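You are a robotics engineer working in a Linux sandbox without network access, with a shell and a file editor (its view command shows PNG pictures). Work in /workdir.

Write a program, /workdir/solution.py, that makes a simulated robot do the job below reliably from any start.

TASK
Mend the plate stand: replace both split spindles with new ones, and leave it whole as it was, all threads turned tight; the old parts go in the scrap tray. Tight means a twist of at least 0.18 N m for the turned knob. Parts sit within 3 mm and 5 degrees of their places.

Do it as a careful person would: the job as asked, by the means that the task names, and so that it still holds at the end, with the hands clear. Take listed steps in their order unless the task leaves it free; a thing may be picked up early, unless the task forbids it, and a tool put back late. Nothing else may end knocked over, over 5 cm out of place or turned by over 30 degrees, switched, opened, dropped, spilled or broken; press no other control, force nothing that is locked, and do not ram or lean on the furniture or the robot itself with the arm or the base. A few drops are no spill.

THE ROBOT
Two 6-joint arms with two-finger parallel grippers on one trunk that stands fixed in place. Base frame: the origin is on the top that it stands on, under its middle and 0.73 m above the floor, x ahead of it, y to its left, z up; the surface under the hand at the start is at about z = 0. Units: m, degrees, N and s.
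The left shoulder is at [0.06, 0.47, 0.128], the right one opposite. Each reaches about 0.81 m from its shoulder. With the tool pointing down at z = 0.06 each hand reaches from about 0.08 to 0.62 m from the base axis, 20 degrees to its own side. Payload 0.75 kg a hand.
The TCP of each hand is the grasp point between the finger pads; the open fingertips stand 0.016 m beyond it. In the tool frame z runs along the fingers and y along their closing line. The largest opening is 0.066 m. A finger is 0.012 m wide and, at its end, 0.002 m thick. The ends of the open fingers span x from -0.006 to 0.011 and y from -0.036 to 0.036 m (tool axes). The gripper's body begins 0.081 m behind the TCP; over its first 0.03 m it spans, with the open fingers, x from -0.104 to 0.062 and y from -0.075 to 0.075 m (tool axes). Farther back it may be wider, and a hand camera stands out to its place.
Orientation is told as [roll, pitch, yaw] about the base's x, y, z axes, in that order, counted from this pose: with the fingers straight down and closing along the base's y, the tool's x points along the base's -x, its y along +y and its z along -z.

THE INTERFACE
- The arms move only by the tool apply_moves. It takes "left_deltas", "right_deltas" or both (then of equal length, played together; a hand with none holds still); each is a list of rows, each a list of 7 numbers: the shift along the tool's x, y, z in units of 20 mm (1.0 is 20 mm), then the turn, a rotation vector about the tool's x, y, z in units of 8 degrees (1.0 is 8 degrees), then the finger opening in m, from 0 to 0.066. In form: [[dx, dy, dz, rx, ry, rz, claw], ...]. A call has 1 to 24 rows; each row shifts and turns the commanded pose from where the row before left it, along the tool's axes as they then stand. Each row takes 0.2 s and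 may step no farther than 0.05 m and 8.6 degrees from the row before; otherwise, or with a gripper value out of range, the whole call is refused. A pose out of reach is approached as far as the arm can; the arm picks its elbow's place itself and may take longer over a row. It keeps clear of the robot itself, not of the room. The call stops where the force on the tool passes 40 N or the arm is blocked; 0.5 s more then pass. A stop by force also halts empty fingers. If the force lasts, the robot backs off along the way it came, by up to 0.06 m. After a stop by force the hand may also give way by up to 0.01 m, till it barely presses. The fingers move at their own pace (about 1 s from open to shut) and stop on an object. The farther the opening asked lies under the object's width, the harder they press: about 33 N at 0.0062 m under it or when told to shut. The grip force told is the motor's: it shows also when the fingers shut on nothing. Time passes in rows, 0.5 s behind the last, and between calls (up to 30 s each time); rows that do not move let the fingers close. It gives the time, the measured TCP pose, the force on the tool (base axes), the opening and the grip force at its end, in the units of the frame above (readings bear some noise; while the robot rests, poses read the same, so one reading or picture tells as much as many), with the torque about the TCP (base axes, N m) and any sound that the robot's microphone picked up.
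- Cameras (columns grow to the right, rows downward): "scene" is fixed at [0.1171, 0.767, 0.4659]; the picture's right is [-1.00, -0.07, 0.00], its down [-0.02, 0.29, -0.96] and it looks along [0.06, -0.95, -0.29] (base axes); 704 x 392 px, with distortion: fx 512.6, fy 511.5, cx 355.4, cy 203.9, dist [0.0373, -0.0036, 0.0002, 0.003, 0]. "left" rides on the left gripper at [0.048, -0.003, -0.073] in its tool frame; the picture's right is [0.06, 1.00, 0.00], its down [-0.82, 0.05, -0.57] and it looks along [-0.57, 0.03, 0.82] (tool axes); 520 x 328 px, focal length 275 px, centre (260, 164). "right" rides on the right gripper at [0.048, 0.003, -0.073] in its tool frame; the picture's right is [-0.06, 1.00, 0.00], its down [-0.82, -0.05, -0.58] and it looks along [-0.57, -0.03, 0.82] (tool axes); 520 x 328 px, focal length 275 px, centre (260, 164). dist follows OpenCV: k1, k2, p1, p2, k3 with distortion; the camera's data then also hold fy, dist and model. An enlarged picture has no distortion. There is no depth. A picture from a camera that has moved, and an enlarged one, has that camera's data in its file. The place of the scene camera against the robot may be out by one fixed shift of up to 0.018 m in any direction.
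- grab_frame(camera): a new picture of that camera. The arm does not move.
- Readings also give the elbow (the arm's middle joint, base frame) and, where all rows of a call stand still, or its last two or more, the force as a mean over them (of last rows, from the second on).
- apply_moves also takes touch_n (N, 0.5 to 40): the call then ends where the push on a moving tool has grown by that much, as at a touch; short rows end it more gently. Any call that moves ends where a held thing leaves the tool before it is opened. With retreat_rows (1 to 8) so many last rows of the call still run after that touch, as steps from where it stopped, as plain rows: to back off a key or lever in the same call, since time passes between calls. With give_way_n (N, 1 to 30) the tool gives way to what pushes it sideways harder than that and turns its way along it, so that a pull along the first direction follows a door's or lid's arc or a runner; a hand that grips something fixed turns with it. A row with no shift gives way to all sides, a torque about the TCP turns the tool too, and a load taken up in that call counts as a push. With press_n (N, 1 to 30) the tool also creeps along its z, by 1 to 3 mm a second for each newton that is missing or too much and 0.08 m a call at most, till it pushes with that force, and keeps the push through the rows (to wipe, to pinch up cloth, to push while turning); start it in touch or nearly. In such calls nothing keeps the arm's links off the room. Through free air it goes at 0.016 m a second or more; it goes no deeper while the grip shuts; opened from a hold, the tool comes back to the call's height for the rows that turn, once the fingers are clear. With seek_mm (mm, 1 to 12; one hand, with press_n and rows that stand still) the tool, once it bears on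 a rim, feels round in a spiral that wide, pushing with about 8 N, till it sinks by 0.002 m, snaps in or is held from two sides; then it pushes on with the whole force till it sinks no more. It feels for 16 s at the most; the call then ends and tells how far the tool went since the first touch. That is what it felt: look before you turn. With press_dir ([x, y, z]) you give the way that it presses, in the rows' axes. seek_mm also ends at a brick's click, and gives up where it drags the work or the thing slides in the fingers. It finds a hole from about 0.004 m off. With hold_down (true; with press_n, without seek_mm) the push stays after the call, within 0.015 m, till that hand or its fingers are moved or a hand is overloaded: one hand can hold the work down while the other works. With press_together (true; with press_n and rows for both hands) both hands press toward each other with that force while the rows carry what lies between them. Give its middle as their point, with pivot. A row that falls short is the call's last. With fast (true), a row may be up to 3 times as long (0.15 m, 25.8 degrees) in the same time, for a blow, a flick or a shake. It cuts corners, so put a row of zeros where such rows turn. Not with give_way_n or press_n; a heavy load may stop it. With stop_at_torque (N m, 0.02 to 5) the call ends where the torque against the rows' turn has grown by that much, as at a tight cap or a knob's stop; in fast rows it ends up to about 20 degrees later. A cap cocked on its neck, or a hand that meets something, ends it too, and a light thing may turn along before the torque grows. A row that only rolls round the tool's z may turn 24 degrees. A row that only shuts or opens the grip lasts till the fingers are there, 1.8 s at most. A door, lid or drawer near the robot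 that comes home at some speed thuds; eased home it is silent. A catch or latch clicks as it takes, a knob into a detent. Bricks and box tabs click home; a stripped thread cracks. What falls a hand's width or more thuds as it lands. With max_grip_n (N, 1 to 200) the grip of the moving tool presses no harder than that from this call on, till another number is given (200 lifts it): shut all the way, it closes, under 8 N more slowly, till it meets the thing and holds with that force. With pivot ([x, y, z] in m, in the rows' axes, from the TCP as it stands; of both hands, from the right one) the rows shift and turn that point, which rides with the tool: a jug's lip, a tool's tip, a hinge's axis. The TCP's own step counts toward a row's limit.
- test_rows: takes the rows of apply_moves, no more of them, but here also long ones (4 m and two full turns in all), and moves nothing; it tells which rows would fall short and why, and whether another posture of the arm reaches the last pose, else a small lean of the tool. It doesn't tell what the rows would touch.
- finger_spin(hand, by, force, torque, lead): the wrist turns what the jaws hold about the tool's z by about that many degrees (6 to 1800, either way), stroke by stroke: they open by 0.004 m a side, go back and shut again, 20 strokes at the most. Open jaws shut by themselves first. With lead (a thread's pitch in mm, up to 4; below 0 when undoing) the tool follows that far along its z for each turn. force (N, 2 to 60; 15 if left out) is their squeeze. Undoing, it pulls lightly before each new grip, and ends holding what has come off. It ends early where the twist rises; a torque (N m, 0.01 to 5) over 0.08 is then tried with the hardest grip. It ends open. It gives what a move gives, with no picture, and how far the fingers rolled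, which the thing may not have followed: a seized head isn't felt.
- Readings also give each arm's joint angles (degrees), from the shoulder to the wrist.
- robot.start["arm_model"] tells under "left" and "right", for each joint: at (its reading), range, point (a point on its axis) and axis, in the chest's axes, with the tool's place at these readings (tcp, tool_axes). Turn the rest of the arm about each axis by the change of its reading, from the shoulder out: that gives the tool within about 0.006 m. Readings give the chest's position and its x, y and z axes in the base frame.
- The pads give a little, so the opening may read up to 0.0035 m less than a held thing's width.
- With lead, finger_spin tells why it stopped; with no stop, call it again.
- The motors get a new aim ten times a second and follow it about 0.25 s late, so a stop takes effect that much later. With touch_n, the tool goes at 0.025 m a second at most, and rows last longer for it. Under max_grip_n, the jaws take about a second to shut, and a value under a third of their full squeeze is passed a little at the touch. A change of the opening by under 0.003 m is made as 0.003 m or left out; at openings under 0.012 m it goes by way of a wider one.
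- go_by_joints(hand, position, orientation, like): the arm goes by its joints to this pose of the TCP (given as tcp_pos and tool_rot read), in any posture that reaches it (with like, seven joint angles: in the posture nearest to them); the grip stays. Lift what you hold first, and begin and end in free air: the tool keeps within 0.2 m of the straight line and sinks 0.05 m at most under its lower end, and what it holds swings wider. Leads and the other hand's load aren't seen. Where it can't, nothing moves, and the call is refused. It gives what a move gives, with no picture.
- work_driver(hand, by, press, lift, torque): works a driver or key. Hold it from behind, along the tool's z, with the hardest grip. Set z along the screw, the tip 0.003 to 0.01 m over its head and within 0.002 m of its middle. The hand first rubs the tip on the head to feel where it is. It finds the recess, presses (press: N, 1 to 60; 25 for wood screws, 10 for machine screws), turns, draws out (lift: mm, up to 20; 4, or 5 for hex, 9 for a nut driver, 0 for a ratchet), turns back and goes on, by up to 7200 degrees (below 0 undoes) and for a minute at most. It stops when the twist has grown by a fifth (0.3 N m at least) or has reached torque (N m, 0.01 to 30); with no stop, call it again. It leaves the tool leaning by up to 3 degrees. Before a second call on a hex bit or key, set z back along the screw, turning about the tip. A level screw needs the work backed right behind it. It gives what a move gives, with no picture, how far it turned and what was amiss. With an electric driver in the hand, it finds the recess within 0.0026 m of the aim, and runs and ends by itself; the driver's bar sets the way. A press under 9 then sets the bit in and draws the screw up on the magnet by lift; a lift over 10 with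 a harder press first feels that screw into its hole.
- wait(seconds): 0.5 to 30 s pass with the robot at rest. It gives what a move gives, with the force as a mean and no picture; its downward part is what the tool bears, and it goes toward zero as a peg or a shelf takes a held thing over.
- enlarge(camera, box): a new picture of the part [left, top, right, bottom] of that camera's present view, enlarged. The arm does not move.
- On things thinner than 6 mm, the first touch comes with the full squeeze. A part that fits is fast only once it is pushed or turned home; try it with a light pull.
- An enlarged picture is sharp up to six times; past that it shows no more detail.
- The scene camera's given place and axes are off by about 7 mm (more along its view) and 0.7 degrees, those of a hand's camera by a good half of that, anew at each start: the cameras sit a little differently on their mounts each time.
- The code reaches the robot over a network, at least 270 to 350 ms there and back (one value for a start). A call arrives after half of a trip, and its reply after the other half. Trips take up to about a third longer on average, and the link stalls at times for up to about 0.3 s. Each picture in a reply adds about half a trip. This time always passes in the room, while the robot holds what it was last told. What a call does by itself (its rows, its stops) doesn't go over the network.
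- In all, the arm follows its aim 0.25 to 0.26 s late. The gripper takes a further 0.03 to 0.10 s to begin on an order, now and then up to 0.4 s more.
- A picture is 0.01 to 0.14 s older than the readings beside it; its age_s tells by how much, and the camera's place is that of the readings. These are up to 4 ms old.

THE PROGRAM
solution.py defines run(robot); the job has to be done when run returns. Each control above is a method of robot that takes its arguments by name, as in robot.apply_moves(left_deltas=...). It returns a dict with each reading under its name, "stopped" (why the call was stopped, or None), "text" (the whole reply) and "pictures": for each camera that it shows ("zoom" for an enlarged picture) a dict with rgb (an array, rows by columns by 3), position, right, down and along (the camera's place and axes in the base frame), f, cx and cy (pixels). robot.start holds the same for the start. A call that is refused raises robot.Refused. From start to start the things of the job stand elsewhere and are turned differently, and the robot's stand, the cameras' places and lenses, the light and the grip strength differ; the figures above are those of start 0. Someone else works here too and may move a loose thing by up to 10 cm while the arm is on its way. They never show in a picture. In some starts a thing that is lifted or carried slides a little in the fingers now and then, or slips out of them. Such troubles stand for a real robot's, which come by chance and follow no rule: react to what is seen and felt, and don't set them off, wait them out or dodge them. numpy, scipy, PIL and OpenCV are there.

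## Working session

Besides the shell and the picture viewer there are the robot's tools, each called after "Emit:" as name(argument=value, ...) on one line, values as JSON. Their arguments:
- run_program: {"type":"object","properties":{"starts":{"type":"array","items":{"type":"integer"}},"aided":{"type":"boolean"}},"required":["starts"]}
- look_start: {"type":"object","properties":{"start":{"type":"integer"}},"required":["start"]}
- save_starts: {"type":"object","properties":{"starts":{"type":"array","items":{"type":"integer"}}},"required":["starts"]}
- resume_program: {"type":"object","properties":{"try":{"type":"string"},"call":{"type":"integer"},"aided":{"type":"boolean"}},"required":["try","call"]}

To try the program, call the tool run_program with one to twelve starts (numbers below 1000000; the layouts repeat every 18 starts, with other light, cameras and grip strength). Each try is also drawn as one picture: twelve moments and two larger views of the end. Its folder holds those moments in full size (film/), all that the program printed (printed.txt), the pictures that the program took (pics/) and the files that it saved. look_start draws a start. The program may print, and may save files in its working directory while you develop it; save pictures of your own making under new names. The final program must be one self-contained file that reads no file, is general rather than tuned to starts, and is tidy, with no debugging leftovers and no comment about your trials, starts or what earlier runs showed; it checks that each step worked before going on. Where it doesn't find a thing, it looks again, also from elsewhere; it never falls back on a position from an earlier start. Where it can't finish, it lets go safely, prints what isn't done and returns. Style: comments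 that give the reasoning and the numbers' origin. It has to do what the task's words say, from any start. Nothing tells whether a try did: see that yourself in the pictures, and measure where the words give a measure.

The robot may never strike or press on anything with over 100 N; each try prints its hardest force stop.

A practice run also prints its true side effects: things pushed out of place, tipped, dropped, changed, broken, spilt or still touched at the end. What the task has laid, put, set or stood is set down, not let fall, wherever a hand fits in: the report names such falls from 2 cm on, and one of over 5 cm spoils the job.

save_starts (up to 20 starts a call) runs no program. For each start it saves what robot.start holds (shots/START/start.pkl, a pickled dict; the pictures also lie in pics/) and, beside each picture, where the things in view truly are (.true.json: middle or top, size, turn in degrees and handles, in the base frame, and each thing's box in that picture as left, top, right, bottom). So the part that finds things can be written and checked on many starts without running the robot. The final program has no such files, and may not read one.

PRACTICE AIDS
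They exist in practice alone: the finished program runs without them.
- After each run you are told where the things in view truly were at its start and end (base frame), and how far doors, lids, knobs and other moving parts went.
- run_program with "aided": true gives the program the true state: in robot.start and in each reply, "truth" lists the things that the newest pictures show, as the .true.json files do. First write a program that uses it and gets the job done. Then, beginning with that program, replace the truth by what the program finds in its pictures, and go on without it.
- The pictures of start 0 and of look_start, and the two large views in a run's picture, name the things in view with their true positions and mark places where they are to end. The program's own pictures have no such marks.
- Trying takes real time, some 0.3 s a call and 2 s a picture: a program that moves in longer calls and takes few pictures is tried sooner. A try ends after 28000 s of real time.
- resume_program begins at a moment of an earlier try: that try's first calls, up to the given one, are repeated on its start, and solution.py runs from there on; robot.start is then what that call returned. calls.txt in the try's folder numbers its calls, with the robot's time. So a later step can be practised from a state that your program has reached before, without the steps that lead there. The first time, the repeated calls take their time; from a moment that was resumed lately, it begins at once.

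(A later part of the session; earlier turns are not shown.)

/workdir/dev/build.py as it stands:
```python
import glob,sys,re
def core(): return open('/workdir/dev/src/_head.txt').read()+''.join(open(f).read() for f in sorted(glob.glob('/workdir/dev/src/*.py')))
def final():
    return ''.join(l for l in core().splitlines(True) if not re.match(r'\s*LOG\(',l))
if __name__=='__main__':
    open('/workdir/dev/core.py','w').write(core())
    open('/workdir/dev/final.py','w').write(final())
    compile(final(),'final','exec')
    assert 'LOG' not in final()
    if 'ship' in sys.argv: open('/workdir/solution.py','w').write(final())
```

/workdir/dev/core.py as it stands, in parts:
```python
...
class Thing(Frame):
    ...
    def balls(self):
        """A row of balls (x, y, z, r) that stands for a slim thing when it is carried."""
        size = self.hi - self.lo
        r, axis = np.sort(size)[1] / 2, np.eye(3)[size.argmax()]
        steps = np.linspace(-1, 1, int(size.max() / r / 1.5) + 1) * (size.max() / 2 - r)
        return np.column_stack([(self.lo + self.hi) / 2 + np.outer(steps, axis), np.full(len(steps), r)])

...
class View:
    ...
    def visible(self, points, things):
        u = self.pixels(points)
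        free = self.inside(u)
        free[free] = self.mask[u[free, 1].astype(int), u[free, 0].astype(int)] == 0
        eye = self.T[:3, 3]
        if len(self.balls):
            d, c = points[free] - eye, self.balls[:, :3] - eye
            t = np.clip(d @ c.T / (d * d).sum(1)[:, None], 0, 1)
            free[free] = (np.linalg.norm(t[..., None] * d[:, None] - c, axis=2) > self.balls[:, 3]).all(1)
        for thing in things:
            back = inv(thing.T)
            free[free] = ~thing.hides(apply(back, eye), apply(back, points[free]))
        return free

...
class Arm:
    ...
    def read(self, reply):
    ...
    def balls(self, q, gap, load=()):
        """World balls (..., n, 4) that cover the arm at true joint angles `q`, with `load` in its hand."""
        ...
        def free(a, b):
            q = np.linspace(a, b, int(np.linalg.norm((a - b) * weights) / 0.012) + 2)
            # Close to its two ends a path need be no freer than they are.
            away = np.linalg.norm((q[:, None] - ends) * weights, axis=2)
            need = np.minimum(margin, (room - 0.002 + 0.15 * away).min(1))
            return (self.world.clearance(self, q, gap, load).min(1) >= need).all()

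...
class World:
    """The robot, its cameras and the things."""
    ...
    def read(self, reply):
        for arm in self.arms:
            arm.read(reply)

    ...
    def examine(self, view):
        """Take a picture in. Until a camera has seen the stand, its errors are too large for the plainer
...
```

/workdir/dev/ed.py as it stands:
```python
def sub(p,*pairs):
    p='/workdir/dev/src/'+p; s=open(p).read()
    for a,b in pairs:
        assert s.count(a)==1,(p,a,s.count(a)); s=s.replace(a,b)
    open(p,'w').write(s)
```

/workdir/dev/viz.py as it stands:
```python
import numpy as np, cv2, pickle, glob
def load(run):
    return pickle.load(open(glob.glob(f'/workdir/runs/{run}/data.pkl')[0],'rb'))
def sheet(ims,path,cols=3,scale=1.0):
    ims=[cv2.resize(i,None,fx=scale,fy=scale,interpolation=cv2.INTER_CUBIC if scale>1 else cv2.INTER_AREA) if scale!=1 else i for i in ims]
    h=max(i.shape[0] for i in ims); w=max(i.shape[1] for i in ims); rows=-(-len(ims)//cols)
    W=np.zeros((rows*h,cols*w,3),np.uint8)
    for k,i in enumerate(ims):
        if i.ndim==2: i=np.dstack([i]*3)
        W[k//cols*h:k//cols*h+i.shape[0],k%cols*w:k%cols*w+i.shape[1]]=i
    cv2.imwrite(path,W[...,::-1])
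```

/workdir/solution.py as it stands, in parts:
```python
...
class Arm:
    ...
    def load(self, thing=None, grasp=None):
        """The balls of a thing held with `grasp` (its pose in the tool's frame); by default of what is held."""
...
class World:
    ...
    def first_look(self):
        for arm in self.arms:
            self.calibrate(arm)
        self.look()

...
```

```bash
cd /workdir/runs/058_start902; ls -la . pics; cat printed.txt | tail -30; cat calls.txt; ls ../*_start501; tail -20 ../*_start501/printed.txt
```

```text
.:
total 1140
drwxr-xr-x   4 agent agent    4096 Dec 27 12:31 .
drwxr-xr-x 170 agent agent    4096 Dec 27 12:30 ..
-rw-r--r--   1 agent agent     177 Jan  1  1970 calls.txt
drwxr-xr-x   2 agent agent    4096 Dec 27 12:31 film
-rw-r--r--   1 agent agent 1028138 Jan  1  1970 film.png
drwxr-xr-x   2 agent agent    4096 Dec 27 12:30 pics
-rw-r--r--   1 agent agent       0 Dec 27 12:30 printed.txt
-rw-r--r--   1 agent agent  111111 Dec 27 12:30 solution.py

pics:
total 2068
drwxr-xr-x 2 agent agent   4096 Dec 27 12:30 .
drwxr-xr-x 4 agent agent   4096 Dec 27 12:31 ..
-rw-r--r-- 1 agent agent    197 Jan  1  1970 000_left.json
-rw-r--r-- 1 agent agent 220244 Jan  1  1970 000_left.png
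-rw-r--r-- 1 agent agent    199 Jan  1  1970 000_right.json
-rw-r--r-- 1 agent agent 221439 Jan  1  1970 000_right.png
-rw-r--r-- 1 agent agent    277 Jan  1  1970 000_scene.json
-rw-r--r-- 1 agent agent 383103 Jan  1  1970 000_scene.png
-rw-r--r-- 1 agent agent    196 Jan  1  1970 002_left.json
-rw-r--r-- 1 agent agent 209075 Jan  1  1970 002_left.png
-rw-r--r-- 1 agent agent    197 Jan  1  1970 004_left.json
-rw-r--r-- 1 agent agent 218016 Jan  1  1970 004_left.png
-rw-r--r-- 1 agent agent    199 Jan  1  1970 007_right.json
-rw-r--r-- 1 agent agent 208404 Jan  1  1970 007_right.png
-rw-r--r-- 1 agent agent    199 Jan  1  1970 009_right.json
-rw-r--r-- 1 agent agent 217055 Jan  1  1970 009_right.png
-rw-r--r-- 1 agent agent    277 Jan  1  1970 010_scene.json
-rw-r--r-- 1 agent agent 382611 Jan  1  1970 010_scene.png
1 1.9 s apply_moves
2 2.3 s grab_frame
3 4.5 s apply_moves
4 4.8 s grab_frame
5 7.3 s apply_moves
6 7.6 s grab_frame
7 9.8 s apply_moves
8 10.1 s grab_frame
9 10.8 s grab_frame
../047_start501:
calls.txt
film
film.png
pics
printed.txt
solution.py

../048_start501:
calls.txt
film
film.png
log.txt
o0000.jpg
o0003.jpg
o0004.jpg
o0009.jpg
o0014.jpg
o0019.jpg
o0024.jpg
o0027.jpg
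o0036.jpg
o0043.jpg
o0046.jpg
o0053.jpg
o0059.jpg
o0067.jpg
o0074.jpg
o0079.jpg
o0084.jpg
o0089.jpg
o0094.jpg
o0099.jpg
o0104.jpg
o0108.jpg
o0114.jpg
o0120.jpg
o0123.jpg
o0129.jpg
o0134.jpg
o0141.jpg
o0146.jpg
o0151.jpg
o0156.jpg
o0161.jpg
o0166.jpg
o0171.jpg
o0177.jpg
o0180.jpg
o0186.jpg
o0193.jpg
o0196.jpg
o0207.jpg
o0213.jpg
o0219.jpg
o0222.jpg
o0232.jpg
o0241.jpg
o0246.jpg
o0249.jpg
o0260.jpg
o0268.jpg
o0274.jpg
o0277.jpg
o0284.jpg
o0290.jpg
o0291.jpg
o0303.jpg
o0304.jpg
o0307.jpg
o0308.jpg
o0318.jpg
o0321.jpg
o0329.jpg
o0335.jpg
o0336.jpg
o0348.jpg
o0349.jpg
o0352.jpg
o0353.jpg
o0363.jpg
o0366.jpg
o0372.jpg
o0378.jpg
o0379.jpg
o0386.jpg
o0387.jpg
o0390.jpg
o0391.jpg
o0394.jpg
o0395.jpg
o0404.jpg
o0405.jpg
o0414.jpg
o0415.jpg
o0424.jpg
o0425.jpg
o0428.jpg
o0429.jpg
o0432.jpg
o0433.jpg
o0443.jpg
o0446.jpg
o0452.jpg
o0458.jpg
o0459.jpg
o0467.jpg
o0468.jpg
o0473.jpg
o0474.jpg
o0477.jpg
o0478.jpg
o0483.jpg
o0490.jpg
o0496.jpg
o0502.jpg
o0508.jpg
o0515.jpg
o0522.jpg
o0529.jpg
o0535.jpg
o0557.jpg
o0566.jpg
o0569.jpg
o0575.jpg
o0581.jpg
o0582.jpg
o0594.jpg
o0595.jpg
o0600.jpg
o0607.jpg
o0613.jpg
o0619.jpg
o0625.jpg
o0631.jpg
o0638.jpg
o0645.jpg
o0653.jpg
o0673.jpg
pics
printed.txt
solution.py
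step0.gz
step1.gz
step10.gz
step11.gz
step12.gz
step2.gz
step3.gz
step4.gz
step5.gz
step6.gz
step7.gz
step8.gz
step9.gz
truth.jsonl
v0000.gz
v0003.gz
v0004.gz
v0009.gz
v0014.gz
v0019.gz
v0024.gz
v0027.gz
v0036.gz
v0043.gz
v0046.gz
v0053.gz
v0059.gz
v0067.gz
v0074.gz
v0079.gz
v0084.gz
v0089.gz
v0094.gz
v0099.gz
v0104.gz
v0108.gz
v0114.gz
v0120.gz
v0123.gz
v0129.gz
v0134.gz
v0141.gz
v0146.gz
v0151.gz
v0156.gz
v0161.gz
v0166.gz
v0171.gz
v0177.gz
v0180.gz
v0186.gz
v0193.gz
v0196.gz
v0207.gz
v0213.gz
v0219.gz
v0222.gz
v0232.gz
v0241.gz
v0246.gz
v0249.gz
v0260.gz
v0268.gz
v0274.gz
v0277.gz
v0284.gz
v0290.gz
v0291.gz
v0303.gz
v0304.gz
v0307.gz
v0308.gz
v0318.gz
v0321.gz
v0329.gz
v0335.gz
v0336.gz
v0348.gz
v0349.gz
v0352.gz
v0353.gz
v0363.gz
v0366.gz
v0372.gz
v0378.gz
v0379.gz
v0386.gz
v0387.gz
v0390.gz
v0391.gz
v0394.gz
v0395.gz
v0404.gz
v0405.gz
v0414.gz
v0415.gz
v0424.gz
v0425.gz
v0428.gz
v0429.gz
v0432.gz
v0433.gz
v0443.gz
v0446.gz
v0452.gz
v0458.gz
v0459.gz
v0467.gz
v0468.gz
v0473.gz
v0474.gz
v0477.gz
v0478.gz
v0483.gz
v0490.gz
v0496.gz
v0502.gz
v0508.gz
v0515.gz
v0522.gz
v0529.gz
v0535.gz
v0557.gz
v0566.gz
v0569.gz
v0575.gz
v0581.gz
v0582.gz
v0594.gz
v0595.gz
v0600.gz
v0607.gz
v0613.gz
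v0619.gz
v0625.gz
v0631.gz
v0638.gz
v0645.gz
v0653.gz
v0673.gztail: option used in invalid context -- 2
```

View /workdir/runs/058_start902/film.png

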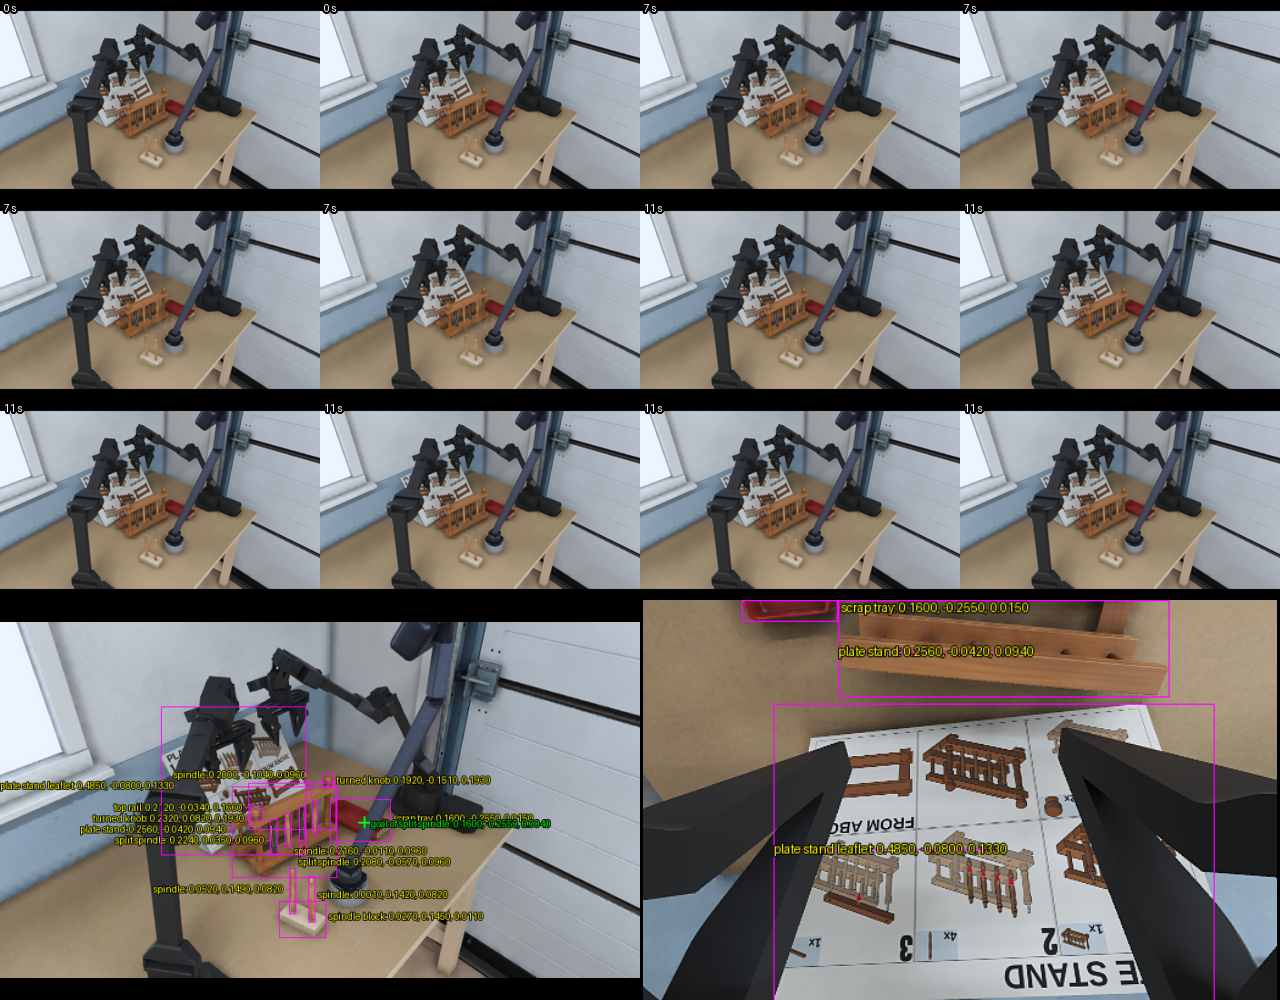

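```bash
cd /workdir/runs; cat 047_start501/calls.txt | tail -n 3; cat 047_start501/printed.txt; free -m; cat /sys/fs/cgroup/memory.max /sys/fs/cgroup/memory.peak /sys/fs/cgroup/memory.events /sys/fs/cgroup/memory.current 2>&1; cat /sys/fs/cgroup/memory/memory.{limit_in_bytes,max_usage_in_bytes,oom_control,failcnt} 2>&1; nproc; dmesg 2>&1 | tail -n 5; df -h /workdir /tmp /dev/shm; ps aux --sort=-rss | head -n 8; du -sh /workdir /tmp
```

```text
686 1307.8 s grab_frame
687 1309.4 s apply_moves
688 1310.5 s apply_moves
numpy/linalg/_linalg.py:2431: RuntimeWarning: invalid value encountered in det
  r = _umath_linalg.det(a, signature=signature)
Stopped: SVD did not converge. Not done: put the top rail back; screw the first knob on tight; screw the second knob on tight; slide the stand back, if it was moved.
Traceback (most recent call last):
  File "solution.py", line 1982, in run
    job.leave()
    ~~~~~~~~~^^
  File "solution.py", line 1963, in leave
    arm.withdraw()
    ~~~~~~~~~~~~^^
  File "solution.py", line 1031, in withdraw
    if min(apart(self.T, T)[0] for T in places) > 0.04:
       ~~~^^^^^^^^^^^^^^^^^^^^^^^^^^^^^^^^^^^^^
  File "solution.py", line 1031, in <genexpr>
    if min(apart(self.T, T)[0] for T in places) > 0.04:
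           ~~~~~^^^^^^^^^^^
  File "solution.py", line 95, in apart
    return np.linalg.norm(A[:3, 3] - B[:3, 3]), np.linalg.norm(rotvec(A[:3, :3].T @ B[:3, :3]))
                                                               ~~~~~~^^^^^^^^^^^^^^^^^^^^^^^^^
  File "solution.py", line 46, in rotvec
    return Rotation.from_matrix(R).as_rotvec()
           ~~~~~~~~~~~~~~~~~~~~^^^
  File "scipy/spatial/transform/_rotation.pyx", line 1159, in scipy.spatial.transform._rotation.Rotation.from_matrix
numpy.linalg.LinAlgError: SVD did not converge
               total        used        free      shared  buff/cache   available
Mem:            3984         384        2810          13        1044        3600
Swap:              0           0           0
cat: /sys/fs/cgroup/memory.max: No such file or directory
cat: /sys/fs/cgroup/memory.peak: No such file or directory
cat: /sys/fs/cgroup/memory.events: No such file or directory
cat: /sys/fs/cgroup/memory.current: No such file or directory
9223372036854771712
4027576320
oom_kill_disable 0
under_oom 0
oom_kill 0
0
2
bash: line 351: dmesg: command not found
Filesystem      Size  Used Avail Use% Mounted on
/dev/vda        252G   27G   56G  33% /
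/dev/vda        252G   27G   56G  33% /
tmpfs           3.9G     0  3.9G   0% /dev/shm
USER       PID %CPU %MEM    VSZ   RSS TTY      STAT START   TIME COMMAND
root         1  0.7  0.3  67668 14600 ?        S<Ll Dec26   9:15 /process_api --firecracker-init --addr 0.0.0.0:2024 --max-ws-buffer-size 32768 --block-local-connections --log-vsock-port 5002 --control-vsock-port 5001 --listen-vsock-port 2024 --tcp-readiness-only --auth-required
agent    15326  0.0  0.1   7112  4212 ?        R    13:14   0:00 ps aux --sort=-rss
agent      447  0.0  0.0   6108  3580 ?        Ss   Dec26   0:01 bash /dev/fd/3
agent    15313  0.0  0.0   6108  3336 ?        S    13:14   0:00 bash /dev/fd/3
agent    15327  0.0  0.0   7696  3328 ?        S    13:14   0:00 head -n 8
agent    15314  0.0  0.0   5848  2976 ?        S    13:14   0:00 bash /dev/fd/3
25G	/workdir
453M	/tmpdu: cannot read directory '/tmp/bash_tool_1d79a9d5-1f32-4b72-9667-2469a030b51b': Permission denied
```

```bash
cd /workdir/dev; cat replay.py; cat dv.py; cat plain.py; grep -l "rss\|tracemalloc" t*.py
```

```text
"""replays the opening looks of saved runs under the present code"""
from dv import *
import sys,copy
def reply(w):
    out={}
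    for a in w.arms:
        out.update({a.name+'_tcp_pos':a.reading[:3,3],a.name+'_tool_rot':Rotation.from_matrix(a.reading[:3,:3]@DOWN).as_euler('xyz',degrees=True),a.name+'_finger_gap':a.gap,a.name+'_grip_force':0,a.name+'_ft_force':np.zeros(3),a.name+'_ft_torque':np.zeros(3)})
    return out
class R: n=0
def views(run,extra=2):
    f=sorted(glob.glob(run+'/v*.gz')); _,n1,_=load(run+'/step1.gz')
    k=sum(int(x[-7:-3])<=n1 for x in f); return f[:k+extra],k
def replay(run,seed,loud=False,extra=2,order=None,pics=None):
    builtins.LOG=(lambda *a:print('     ',*[(round(x,3) if isinstance(x,float) else x) for x in a])) if loud else (lambda *a:None)
    f,k=views(run,extra); w,_,m=load(f[0]); w.robot=R(); w.rng=np.random.default_rng(seed); w.anchored=set(); w.overviews=w.upsets=0
    if order is not None: f=[f[0]]+[f[1:k][i] for i in order(k-1)]+f[k:]
    out=[]
    for x in f:
        w0,n,m=load(x); v0=m['view']; w.read(reply(w0))
        arm=next((a for a,b in zip(w.arms,w0.arms) if b.camera is v0.camera),None); w.overviews+=arm is not None
        v=w.view(arm,dict(rgb=v0.rgb,f=v0.f,cx=v0.centre[0]+.5,cy=v0.centre[1]+.5))
        if loud: print('  view',n,arm.name if arm else 'scene')
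        w.examine(v); out.append((arm.name[0] if arm else 's')+('%.0f'%(100*w.judge(v,w.stand)) if w.stand.placed else '-')+''.join(t.name.split()[-1][0].upper() for t in w.loose if t.lost and t is not w.leaflet))
        if pics is not None: pics.append(overlay(w,v,str(n)))
    return w,out
def against(w,run):
    """camera errors against the calibration at the run's end"""
    f=sorted(glob.glob(run+'/step*.gz'),key=lambda x:int(x.split('step')[-1][:-3]))[-1]; w1,_,_=load(f); out=[]
    for a,b in zip(w.arms,w1.arms):
        q=inverse(inv(a.shoulder)@tool_pose((.25,a.shoulder[1,3]*.15,.25),0)); e=[]
        for x in(a,b): x.joints.q=q; x.tool.local=np.eye(4); e.append(x.camera.T)
        d,t=apart(*e); out.append('%.0f/%.1f'%(d*1000,t/DEG))
    return ' '.join(out)
if __name__=='__main__':
    runs=[os.path.dirname(x) for x in sorted(glob.glob('/workdir/runs/*/step1.gz')) if os.path.exists(os.path.dirname(x)+'/v0000.gz') and '/041' not in x]
    part,seed=int(sys.argv[1]),int(sys.argv[2])
    for run in runs[part::2]:
        order=(lambda n:np.random.default_rng(seed).permutation(n)) if seed else None
        w,out=replay(run,seed,order=order); print(run[-12:],' '.join(out),'|',against(w,run),flush=True)
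"""dev-only helpers"""
import builtins
import numpy as np
np.set_printoptions(precision=2,suppress=True,linewidth=200)
CUR={'w':None}
def LOG(*a):
    w=CUR['w']; print(f"#{w.robot.n if w else 0}",*[(round(x,3) if isinstance(x,float) else x) for x in a],flush=True)
builtins.LOG=LOG
def quiet():
    import sys
    sys.stdout=sys.stderr=open('log.txt','w',buffering=1)
def say(*a):
    import sys
    print(*a); print(*a,file=sys.__stdout__,flush=True)
from core import *
import core
import pickle,time,glob,json,os,re,gzip,traceback
from viz import sheet
def draw(v,u,sc=2,col=(0,255,0),im=None):
    if im is None:
        im=cv2.resize(v.rgb,None,fx=sc,fy=sc,interpolation=cv2.INTER_CUBIC)
    for x in u: cv2.circle(im,tuple(np.round(((x+.5)*sc-.5)*4).astype(int).tolist()),3,col,-1,cv2.LINE_AA,2)
    return im
def tr(truth,name): return [t for t in truth if t['name']==name and 'centre' in t]
def TT(t): return flat(*t['centre'][:2],t['yaw']*DEG)
def from_truth(w,truth):
    for name,th in(('plate stand',w.stand),('spindle block',w.block),('scrap tray',w.tray),('plate stand leaflet',w.leaflet)):
        if tr(truth,name) and not th.placed:
            t=tr(truth,name)[0]; th.put(None,TT(t)@(pose((0,-.097,0))@th.rests[0] if th is w.leaflet else np.eye(4)),spread(1,.5)*ON_TABLE); th.placed=True; th.lost=None
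class Spy:
    """logs the calls, counts them"""
    def __init__(s,robot,n=0): s.r=robot; s.n=n; s.start=robot.start; s.Refused=robot.Refused; s.loud=False; s.truth=robot.start.get('truth'); s.hist=[]; s.alltruth={}; s.note(); s.t=0
    def note(s):
        for n in {t['name'] for t in s.truth or []}: s.alltruth[n]=tr(s.truth,n)
    def __getattr__(s,name):
        if name.startswith('__'): raise AttributeError(name)
        f=getattr(s.r,name)
        def g(**k):
            r=f(**k); s.n+=1; s.t=r.get('time_s',s.t)
            if r.get('truth'):
                s.truth=r['truth']; s.note()
                with open('truth.jsonl','a') as o: o.write(json.dumps([s.n,[(t['name'],t['centre'],t['yaw'],t['tilt']) for t in s.truth if 'centre' in t]])+'\n')
            extra=[l for l in r['text'].split('\n') if l and not any(l.startswith(x) for x in('stops so far','time_s','left_','right_','chest','left joints','right joints'))]
            if name not in('grab_frame','enlarge'):
                h=k.get('hand') or('left' if 'left_deltas' in k else 'right')
                if s.loud or r.get('stopped') or extra:
                    o={a:b for a,b in k.items() if 'deltas' not in a and a!='hand'}
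                    print(f"   #{s.n} {r.get('time_s')} {h} {o or ''}",r.get(h+'_tcp_pos'),'F',r.get(h+'_ft_force'),r.get(h+'_ft_torque'),'gap',r.get(h+'_finger_gap'),r.get(h+'_grip_force'),extra or r.get('stopped') or '',flush=True)
            return r
        return g
def dump(path,w,**more):
    r=w.robot; w.robot=None
    for a in w.arms: a.robot=None
    with gzip.open(path,'wb',1) as f: pickle.dump((w,r.n,more),f)
    w.robot=r
    for a in w.arms: a.robot=r
def load(path):
    with gzip.open(path,'rb') as f: return pickle.load(f)
def rundir(run): return glob.glob(f'/workdir/runs/{run}')[0]
def resume(robot,run,name):
    w,n,more=load(f'{rundir(run)}/{name}.gz'); w.robot=Spy(robot,n); CUR['w']=w
    for a in w.arms: a.robot=w.robot
    return w,more
def show(w,name):
    for t in tr(w.robot.truth,name): print('   truth',name,t['centre'],t['yaw'],t['tilt'],t['foot_top_z'])
NAMES={'plate stand':['plate stand'],'top rail':['top rail'],'knob':['turned knob'],'old spindle':['spindle','split spindle'],'new spindle':['spindle'],'spindle block':['spindle block'],'scrap tray':['scrap tray'],'leaflet':['plate stand leaflet']}
def off_truth(w,t):
    c=[x for n in NAMES[t.name] for x in tr(w.robot.truth or [],n)]
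    if not c: return None,None
    x=min(c,key=lambda x:np.linalg.norm(t.middle-x['centre'])); return np.array(x['centre'])-t.middle,x
def overlay(w,v,tag,sc=None):
    th=w.known; sc=sc or(1.5 if v.size[0]<600 else 1.15)
    im=draw(v,v.edges(th,th)[1] if th else [],sc=sc); cv2.putText(im,tag,(5,20),0,.7,(255,255,0),2); return im

def upgrade(w,v=None):
    """bring an old dump up to the present classes"""
    for t in w.things:
        if t.name=='spindle': t.name='old spindle'
        shape={'plate stand':STAND,'top rail':RAIL,'knob':KNOB,'old spindle':SPINDLE,'new spindle':SPINDLE,'spindle block':BLOCK,'scrap tray':TRAY,'leaflet':LEAFLET}[t.name]
        f=Thing(Filter(),t.name,**shape)
        if 'known' in t.__dict__: t.placed=t.__dict__.pop('known'); t.lost=None
        for k,x in f.__dict__.items():
            if k not in t.__dict__ or k in('rests','core','edged','boxes','hulls','lo','hi'): setattr(t,k,x)
    if not hasattr(w,'tally'):
        w.tally=np.zeros((4,2)); w.tables={}
        w.row[0].paint=w.row[2].paint=DARK
    if v is not None and not hasattr(v,'table'):
        v.table=v.table_colour(w.known,None)
    return w
Thing.fallen=False
_load=load
def load(path):
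    w,n,m=_load(path)
    for t in w.things: t.thin=np.median(t.hi-t.lo)<.015
    return w,n,m
Arm.calibrated=True
import os; os.environ['OPENBLAS_NUM_THREADS']='1'
import sys; print('numpy' in sys.modules); sys.path.insert(0,'/workdir/dev')
import live
def run(robot): live.full(robot)
t14.py
```

Emit:
save_starts(starts=[902])

```text
shots/902: start.pkl, pics/000_scene.true.json, pics/000_right.true.json, pics/000_left.true.json
```

```bash
cd /workdir/dev; cat > t90.py <<'E'
"""replay the first look of a run from its pictures; peak memory"""
import sys,pickle,json,glob,resource,time,tracemalloc,runpy,faulthandler
faulthandler.enable()
import numpy as np
from PIL import Image
def rss(): return resource.getrusage(resource.RUSAGE_SELF).ru_maxrss//1024
S=runpy.run_path(sys.argv[3] if len(sys.argv)>3 else '/workdir/solution.py'); print('import',rss())
run=glob.glob('/workdir/runs/'+sys.argv[1])[0]; n=run.split('start')[-1]
start=pickle.load(open(f'/workdir/shots/{n}/start.pkl','rb'))
class R:
    Refused=ValueError
    def __init__(s): s.start=start; s.now=dict(start,stopped=None,text=''); s.pics=[p for p in sorted(glob.glob(run+'/pics/*.png')) if '/000_' not in p]
    def apply_moves(s,**k):
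        for h in('left','right'):
            if h+'_deltas' in k: s.now[h+'_finger_gap']=k[h+'_deltas'][-1][-1]
        return s.now
    def grab_frame(s,camera):
        p=s.pics.pop(0); assert camera in p; d=json.load(open(p[:-3]+'json')); d['rgb']=np.array(Image.open(p).convert('RGB')); print(p[-14:],rss(),flush=True)
        return dict(pictures={camera:d})
for seed in range(int(sys.argv[2])):
    w=S['World'](R()); w.rng=np.random.default_rng(seed); t=time.process_time(); tracemalloc.start()
    w.first_look(); print('seed',seed,'rss',rss(),'traced peak',tracemalloc.get_traced_memory()[1]>>20,'cpu %.1f'%(time.process_time()-t),[(t.name,t.placed,bool(t.lost)) for t in w.loose]); tracemalloc.stop()
E
unset OPENBLAS_NUM_THREADS; python3 t90.py 058_start902 3; python3 -c "
import cv2,os;print(cv2.getNumThreads(),os.environ.get('OPENBLAS_NUM_THREADS'),os.environ.get('OMP_NUM_THREADS'))"
```

```text
import 80
s/002_left.png 89
s/004_left.png 98
/007_right.png 159
/009_right.png 159
/010_scene.png 164
seed 0 rss 742 traced peak 638 cpu 6.9 [('plate stand', False, True), ('scrap tray', False, True), ('spindle block', False, True), ('leaflet', False, True)]
s/002_left.png 742
s/004_left.png 742
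/007_right.png 742
/009_right.png 742
/010_scene.png 742
seed 1 rss 745 traced peak 637 cpu 6.9 [('plate stand', False, True), ('scrap tray', False, True), ('spindle block', False, True), ('leaflet', False, True)]
s/002_left.png 745
s/004_left.png 745
/007_right.png 745
/009_right.png 745
/010_scene.png 745
seed 2 rss 746 traced peak 637 cpu 7.1 [('plate stand', False, True), ('scrap tray', False, True), ('spindle block', False, True), ('leaflet', False, True)]
2 None None
```

```bash
cd /workdir/dev; export OPENBLAS_NUM_THREADS=1; cat > t91.py <<'E'
import sys,tracemalloc,builtins,functools
sys.argv=['x','058_start902','0','/workdir/dev/core.py']
builtins.LOG=lambda *a:print('  LOG',*a)
exec(open('t90.py').read())
import core
def wrap(owner,name):
    f=getattr(owner,name)
    @functools.wraps(f)
    def g(*a,**k):
        tracemalloc.reset_peak(); r=f(*a,**k); p=tracemalloc.get_traced_memory()[1]>>20
        if p>25: print('   ',name,p,[getattr(x,'shape',getattr(x,'name','')) for x in a])
        return r
    setattr(owner,name,g)
for o,n in[(core,'search'),(core,'align'),(core,'calibrate_camera'),(core.View,'visible'),(core.View,'agreement'),(core.View,'table_colour'),(core.View,'paints'),(core.View,'steps_across'),(core.Thing,'outline')]: wrap(o,n)
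tracemalloc.start(); w=core.World(R()); w.first_look()
E
python3 t91.py
```

```text
import 80
s/002_left.png 97
s/004_left.png 105
  LOG calibrated left [ 53.95874159  -1.76788898 -80.08508545]
/007_right.png 165
/009_right.png 165
  LOG calibrated right [ 49.78642351   5.69530668 -77.54692011]
/010_scene.png 169
    visible 34 ['', (3159, 3), '']
    table_colour 34 ['', '', '']
    visible 638 ['', (68992, 3), '']
    search 60 ['', '', '', '', '', '', '']
  LOG reconsider plate stand True [0.39043234 0.3576646  0.20451408] 0.22930312376389098
```

View /workdir/runs/058_start902/pics/010_scene.png

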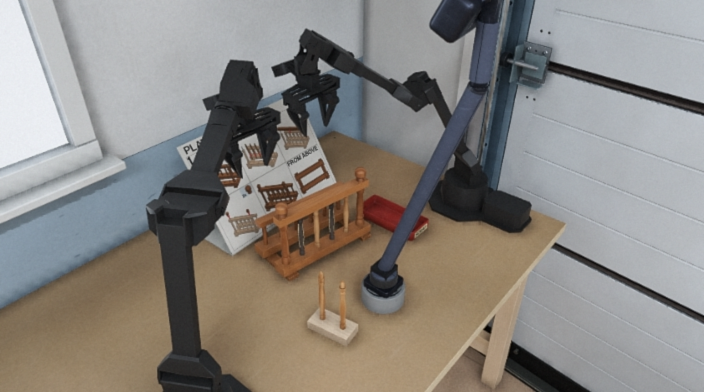

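```bash
cd /workdir/dev; export OPENBLAS_NUM_THREADS=1; PYTHONPATH=. python3 - <<'E'
from ed import sub
sub('d_vision.py',('''        if len(self.balls):
            d, c = points[free] - eye, self.balls[:, :3] - eye
            t = np.clip(d @ c.T / (d * d).sum(1)[:, None], 0, 1)
            free[free] = (np.linalg.norm(t[..., None] * d[:, None] - c, axis=2) > self.balls[:, 3]).all(1)
''','''        for some in np.array_split(np.flatnonzero(free), len(points) // 1000 + 1):      # in parts, to spare memory
            d, c = points[some] - eye, self.balls[:, :3] - eye
            t = np.clip(d @ c.T / (d * d).sum(1)[:, None], 0, 1)
            free[some] = (np.linalg.norm(t[..., None] * d[:, None] - c, axis=2) > self.balls[:, 3]).all(1)
'''))
E
python3 build.py; python3 t91.py; python3 t90.py 058_start902 1 /workdir/dev/core.py 2>&1 | tail -n 3
cat > t92.py <<'E'
"""peak memory of examine over saved views"""
from dv import *
import sys,tracemalloc,resource
builtins.LOG=lambda *a:None
for run in sys.argv[1:]:
    fs=sorted(glob.glob(f'/workdir/runs/{run}/v*.gz')); log=open(f'/workdir/runs/{run}/log.txt').read(); P=[]
    for i,f in enumerate(fs):
        n=int(f[-7:-3])
        if not(f'#{n} reconsider' in log or i%12==0): continue
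        w,n,m=load(f); tracemalloc.start(); w.examine(m['view']); P.append((tracemalloc.get_traced_memory()[1]>>20,n)); tracemalloc.stop()
    print(run,len(P),sorted(P)[-5:],'rss',resource.getrusage(0).ru_maxrss>>10,flush=True)
E
python3 t92.py 057_start820 & python3 t92.py 057_start822 ; wait
```

```text
import 79
s/002_left.png 96
s/004_left.png 100
  LOG calibrated left [ 53.95874159  -1.76788898 -80.08508545]
/007_right.png 165
/009_right.png 165
  LOG calibrated right [ 49.78642351   5.69530668 -77.54692011]
/010_scene.png 169
    search 60 ['', '', '', '', '', '', '']
  LOG reconsider plate stand True [0.39043234 0.3576646  0.20451408] 0.22930312376389098
    LOG('calibrated', arm.name, arm.camera.local[:3, 3] * 1000)
    ^^^
NameError: name 'LOG' is not defined. Did you mean: 'Lag'?
057_start820 26 [(31, 15), (34, 379), (34, 394), (38, 16), (55, 9)] rss 157
057_start822 43 [(30, 26), (31, 17), (37, 555), (38, 18), (55, 9)] rss 157
```

```bash
cd /workdir/dev; python3 build.py ship; cp ../solution.py shipped_059.py; diff shipped_058.py shipped_059.py; awk 'length>120' ../solution.py; python3 t90.py 058_start902 1 | tail -n 1; ls ../runs/058_start903/film; cat ps.py
```

```text
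519,520c519,520
<         if len(self.balls):
<             d, c = points[free] - eye, self.balls[:, :3] - eye
---
>         for some in np.array_split(np.flatnonzero(free), len(points) // 1000 + 1):      # in parts, to spare memory
>             d, c = points[some] - eye, self.balls[:, :3] - eye
522c522
<             free[free] = (np.linalg.norm(t[..., None] * d[:, None] - c, axis=2) > self.balls[:, 3]).all(1)
---
>             free[some] = (np.linalg.norm(t[..., None] * d[:, None] - c, axis=2) > self.balls[:, 3]).all(1)
seed 0 rss 164 traced peak 62 cpu 7.2 [('plate stand', False, True), ('scrap tray', False, True), ('spindle block', False, True), ('leaflet', False, True)]
00_0s.png
01_46s.png
02_111s.png
03_160s.png
04_257s.png
05_356s.png
06_554s.png
07_761s.png
08_936s.png
09_1098s.png
10_1364s.png
11_1495s.png
import sys,glob,cv2,os
sys.path.insert(0,'/workdir/dev')
from viz import sheet
run,cols,sc=sys.argv[1],int(sys.argv[2]),float(sys.argv[3]); a,b=map(int,sys.argv[4].split('-'))
fs=[f for f in sorted(glob.glob(f'/workdir/runs/{run}/pics/*.png'),key=lambda f:int(os.path.basename(f).split('_')[0])) if a<=int(os.path.basename(f).split('_')[0])<=b]
ims=[]
for f in fs:
    im=cv2.resize(cv2.imread(f)[...,::-1].copy(),(520,328)); cv2.putText(im,os.path.basename(f)[:-4],(5,25),0,.9,(255,255,0),2); ims.append(im)
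sheet(ims,'/workdir/pics/s.jpg',cols,sc)
```

View /workdir/runs/058_start903/film.png

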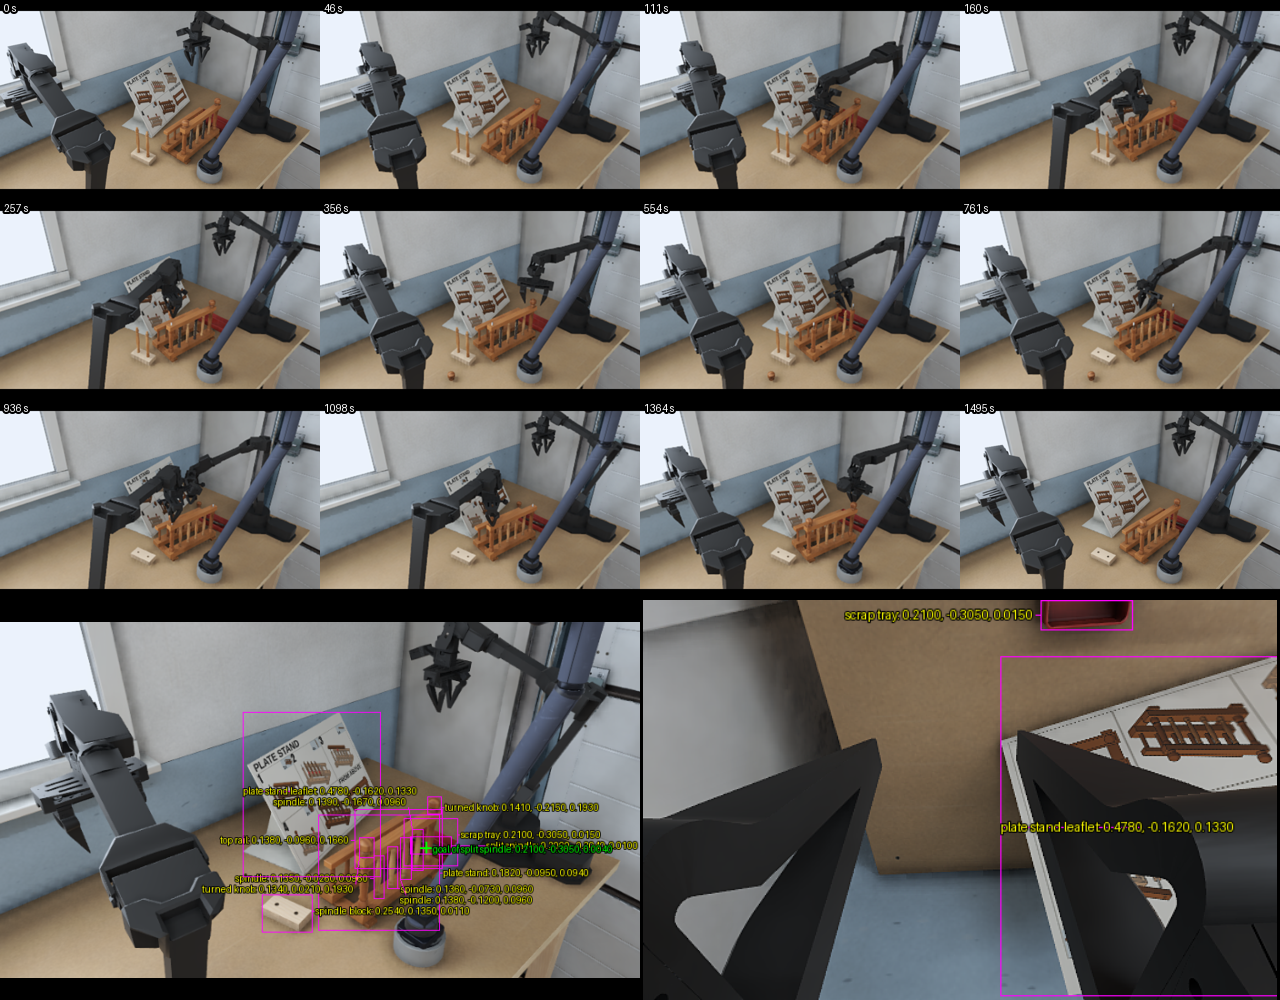

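```bash
cd /workdir/dev; grep -E " (6[0-9][0-9])\.[0-9] s grab" ../runs/058_start903/calls.txt | head -n 30 | tr '\n' ';'; python3 ps.py 058_start903 5 0.75 318-365
```

```text
292 614.8 s grab_frame;293 615.9 s grab_frame;305 628.4 s grab_frame;306 629.7 s grab_frame;311 645.9 s grab_frame;312 647.0 s grab_frame;315 650.0 s grab_frame;316 650.6 s grab_frame;327 682.9 s grab_frame;330 685.8 s grab_frame;
```

View /workdir/pics/s.jpg

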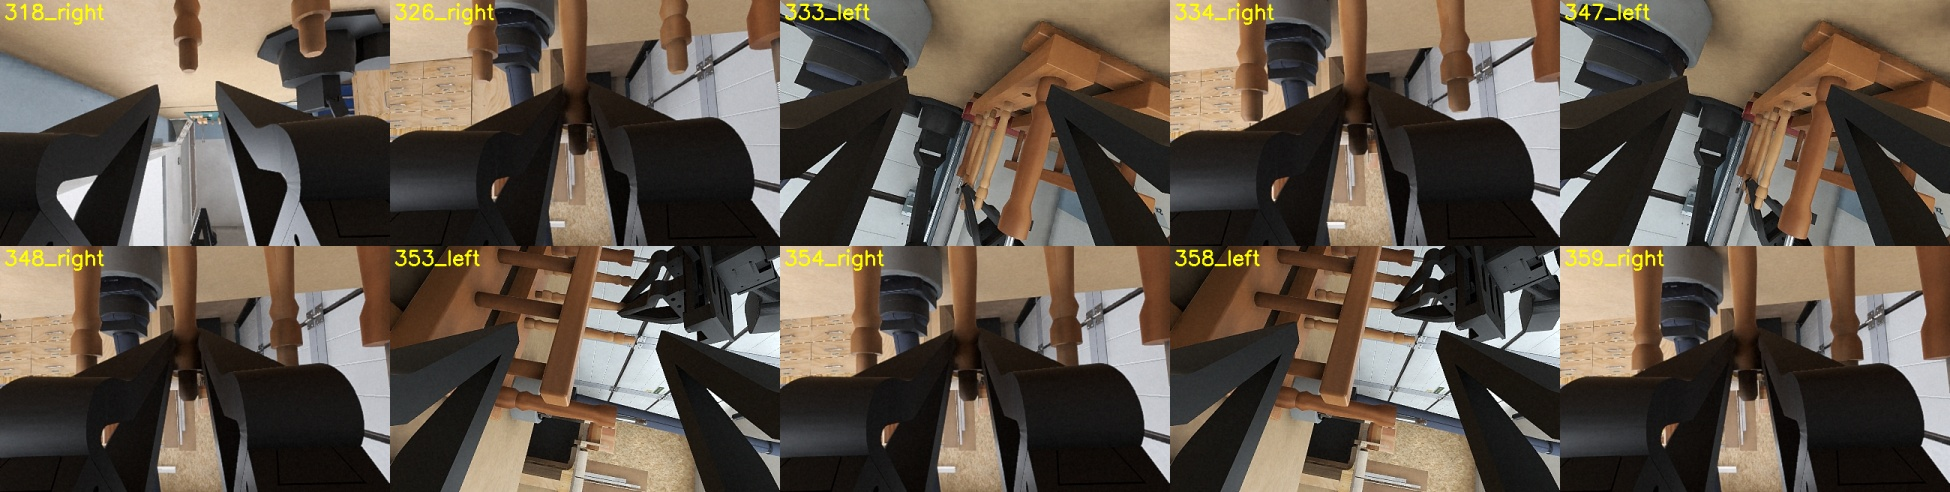

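```bash
cd /workdir/dev; python3 ps.py 058_start903 3 1 292-314
```

```text
(no output)
```

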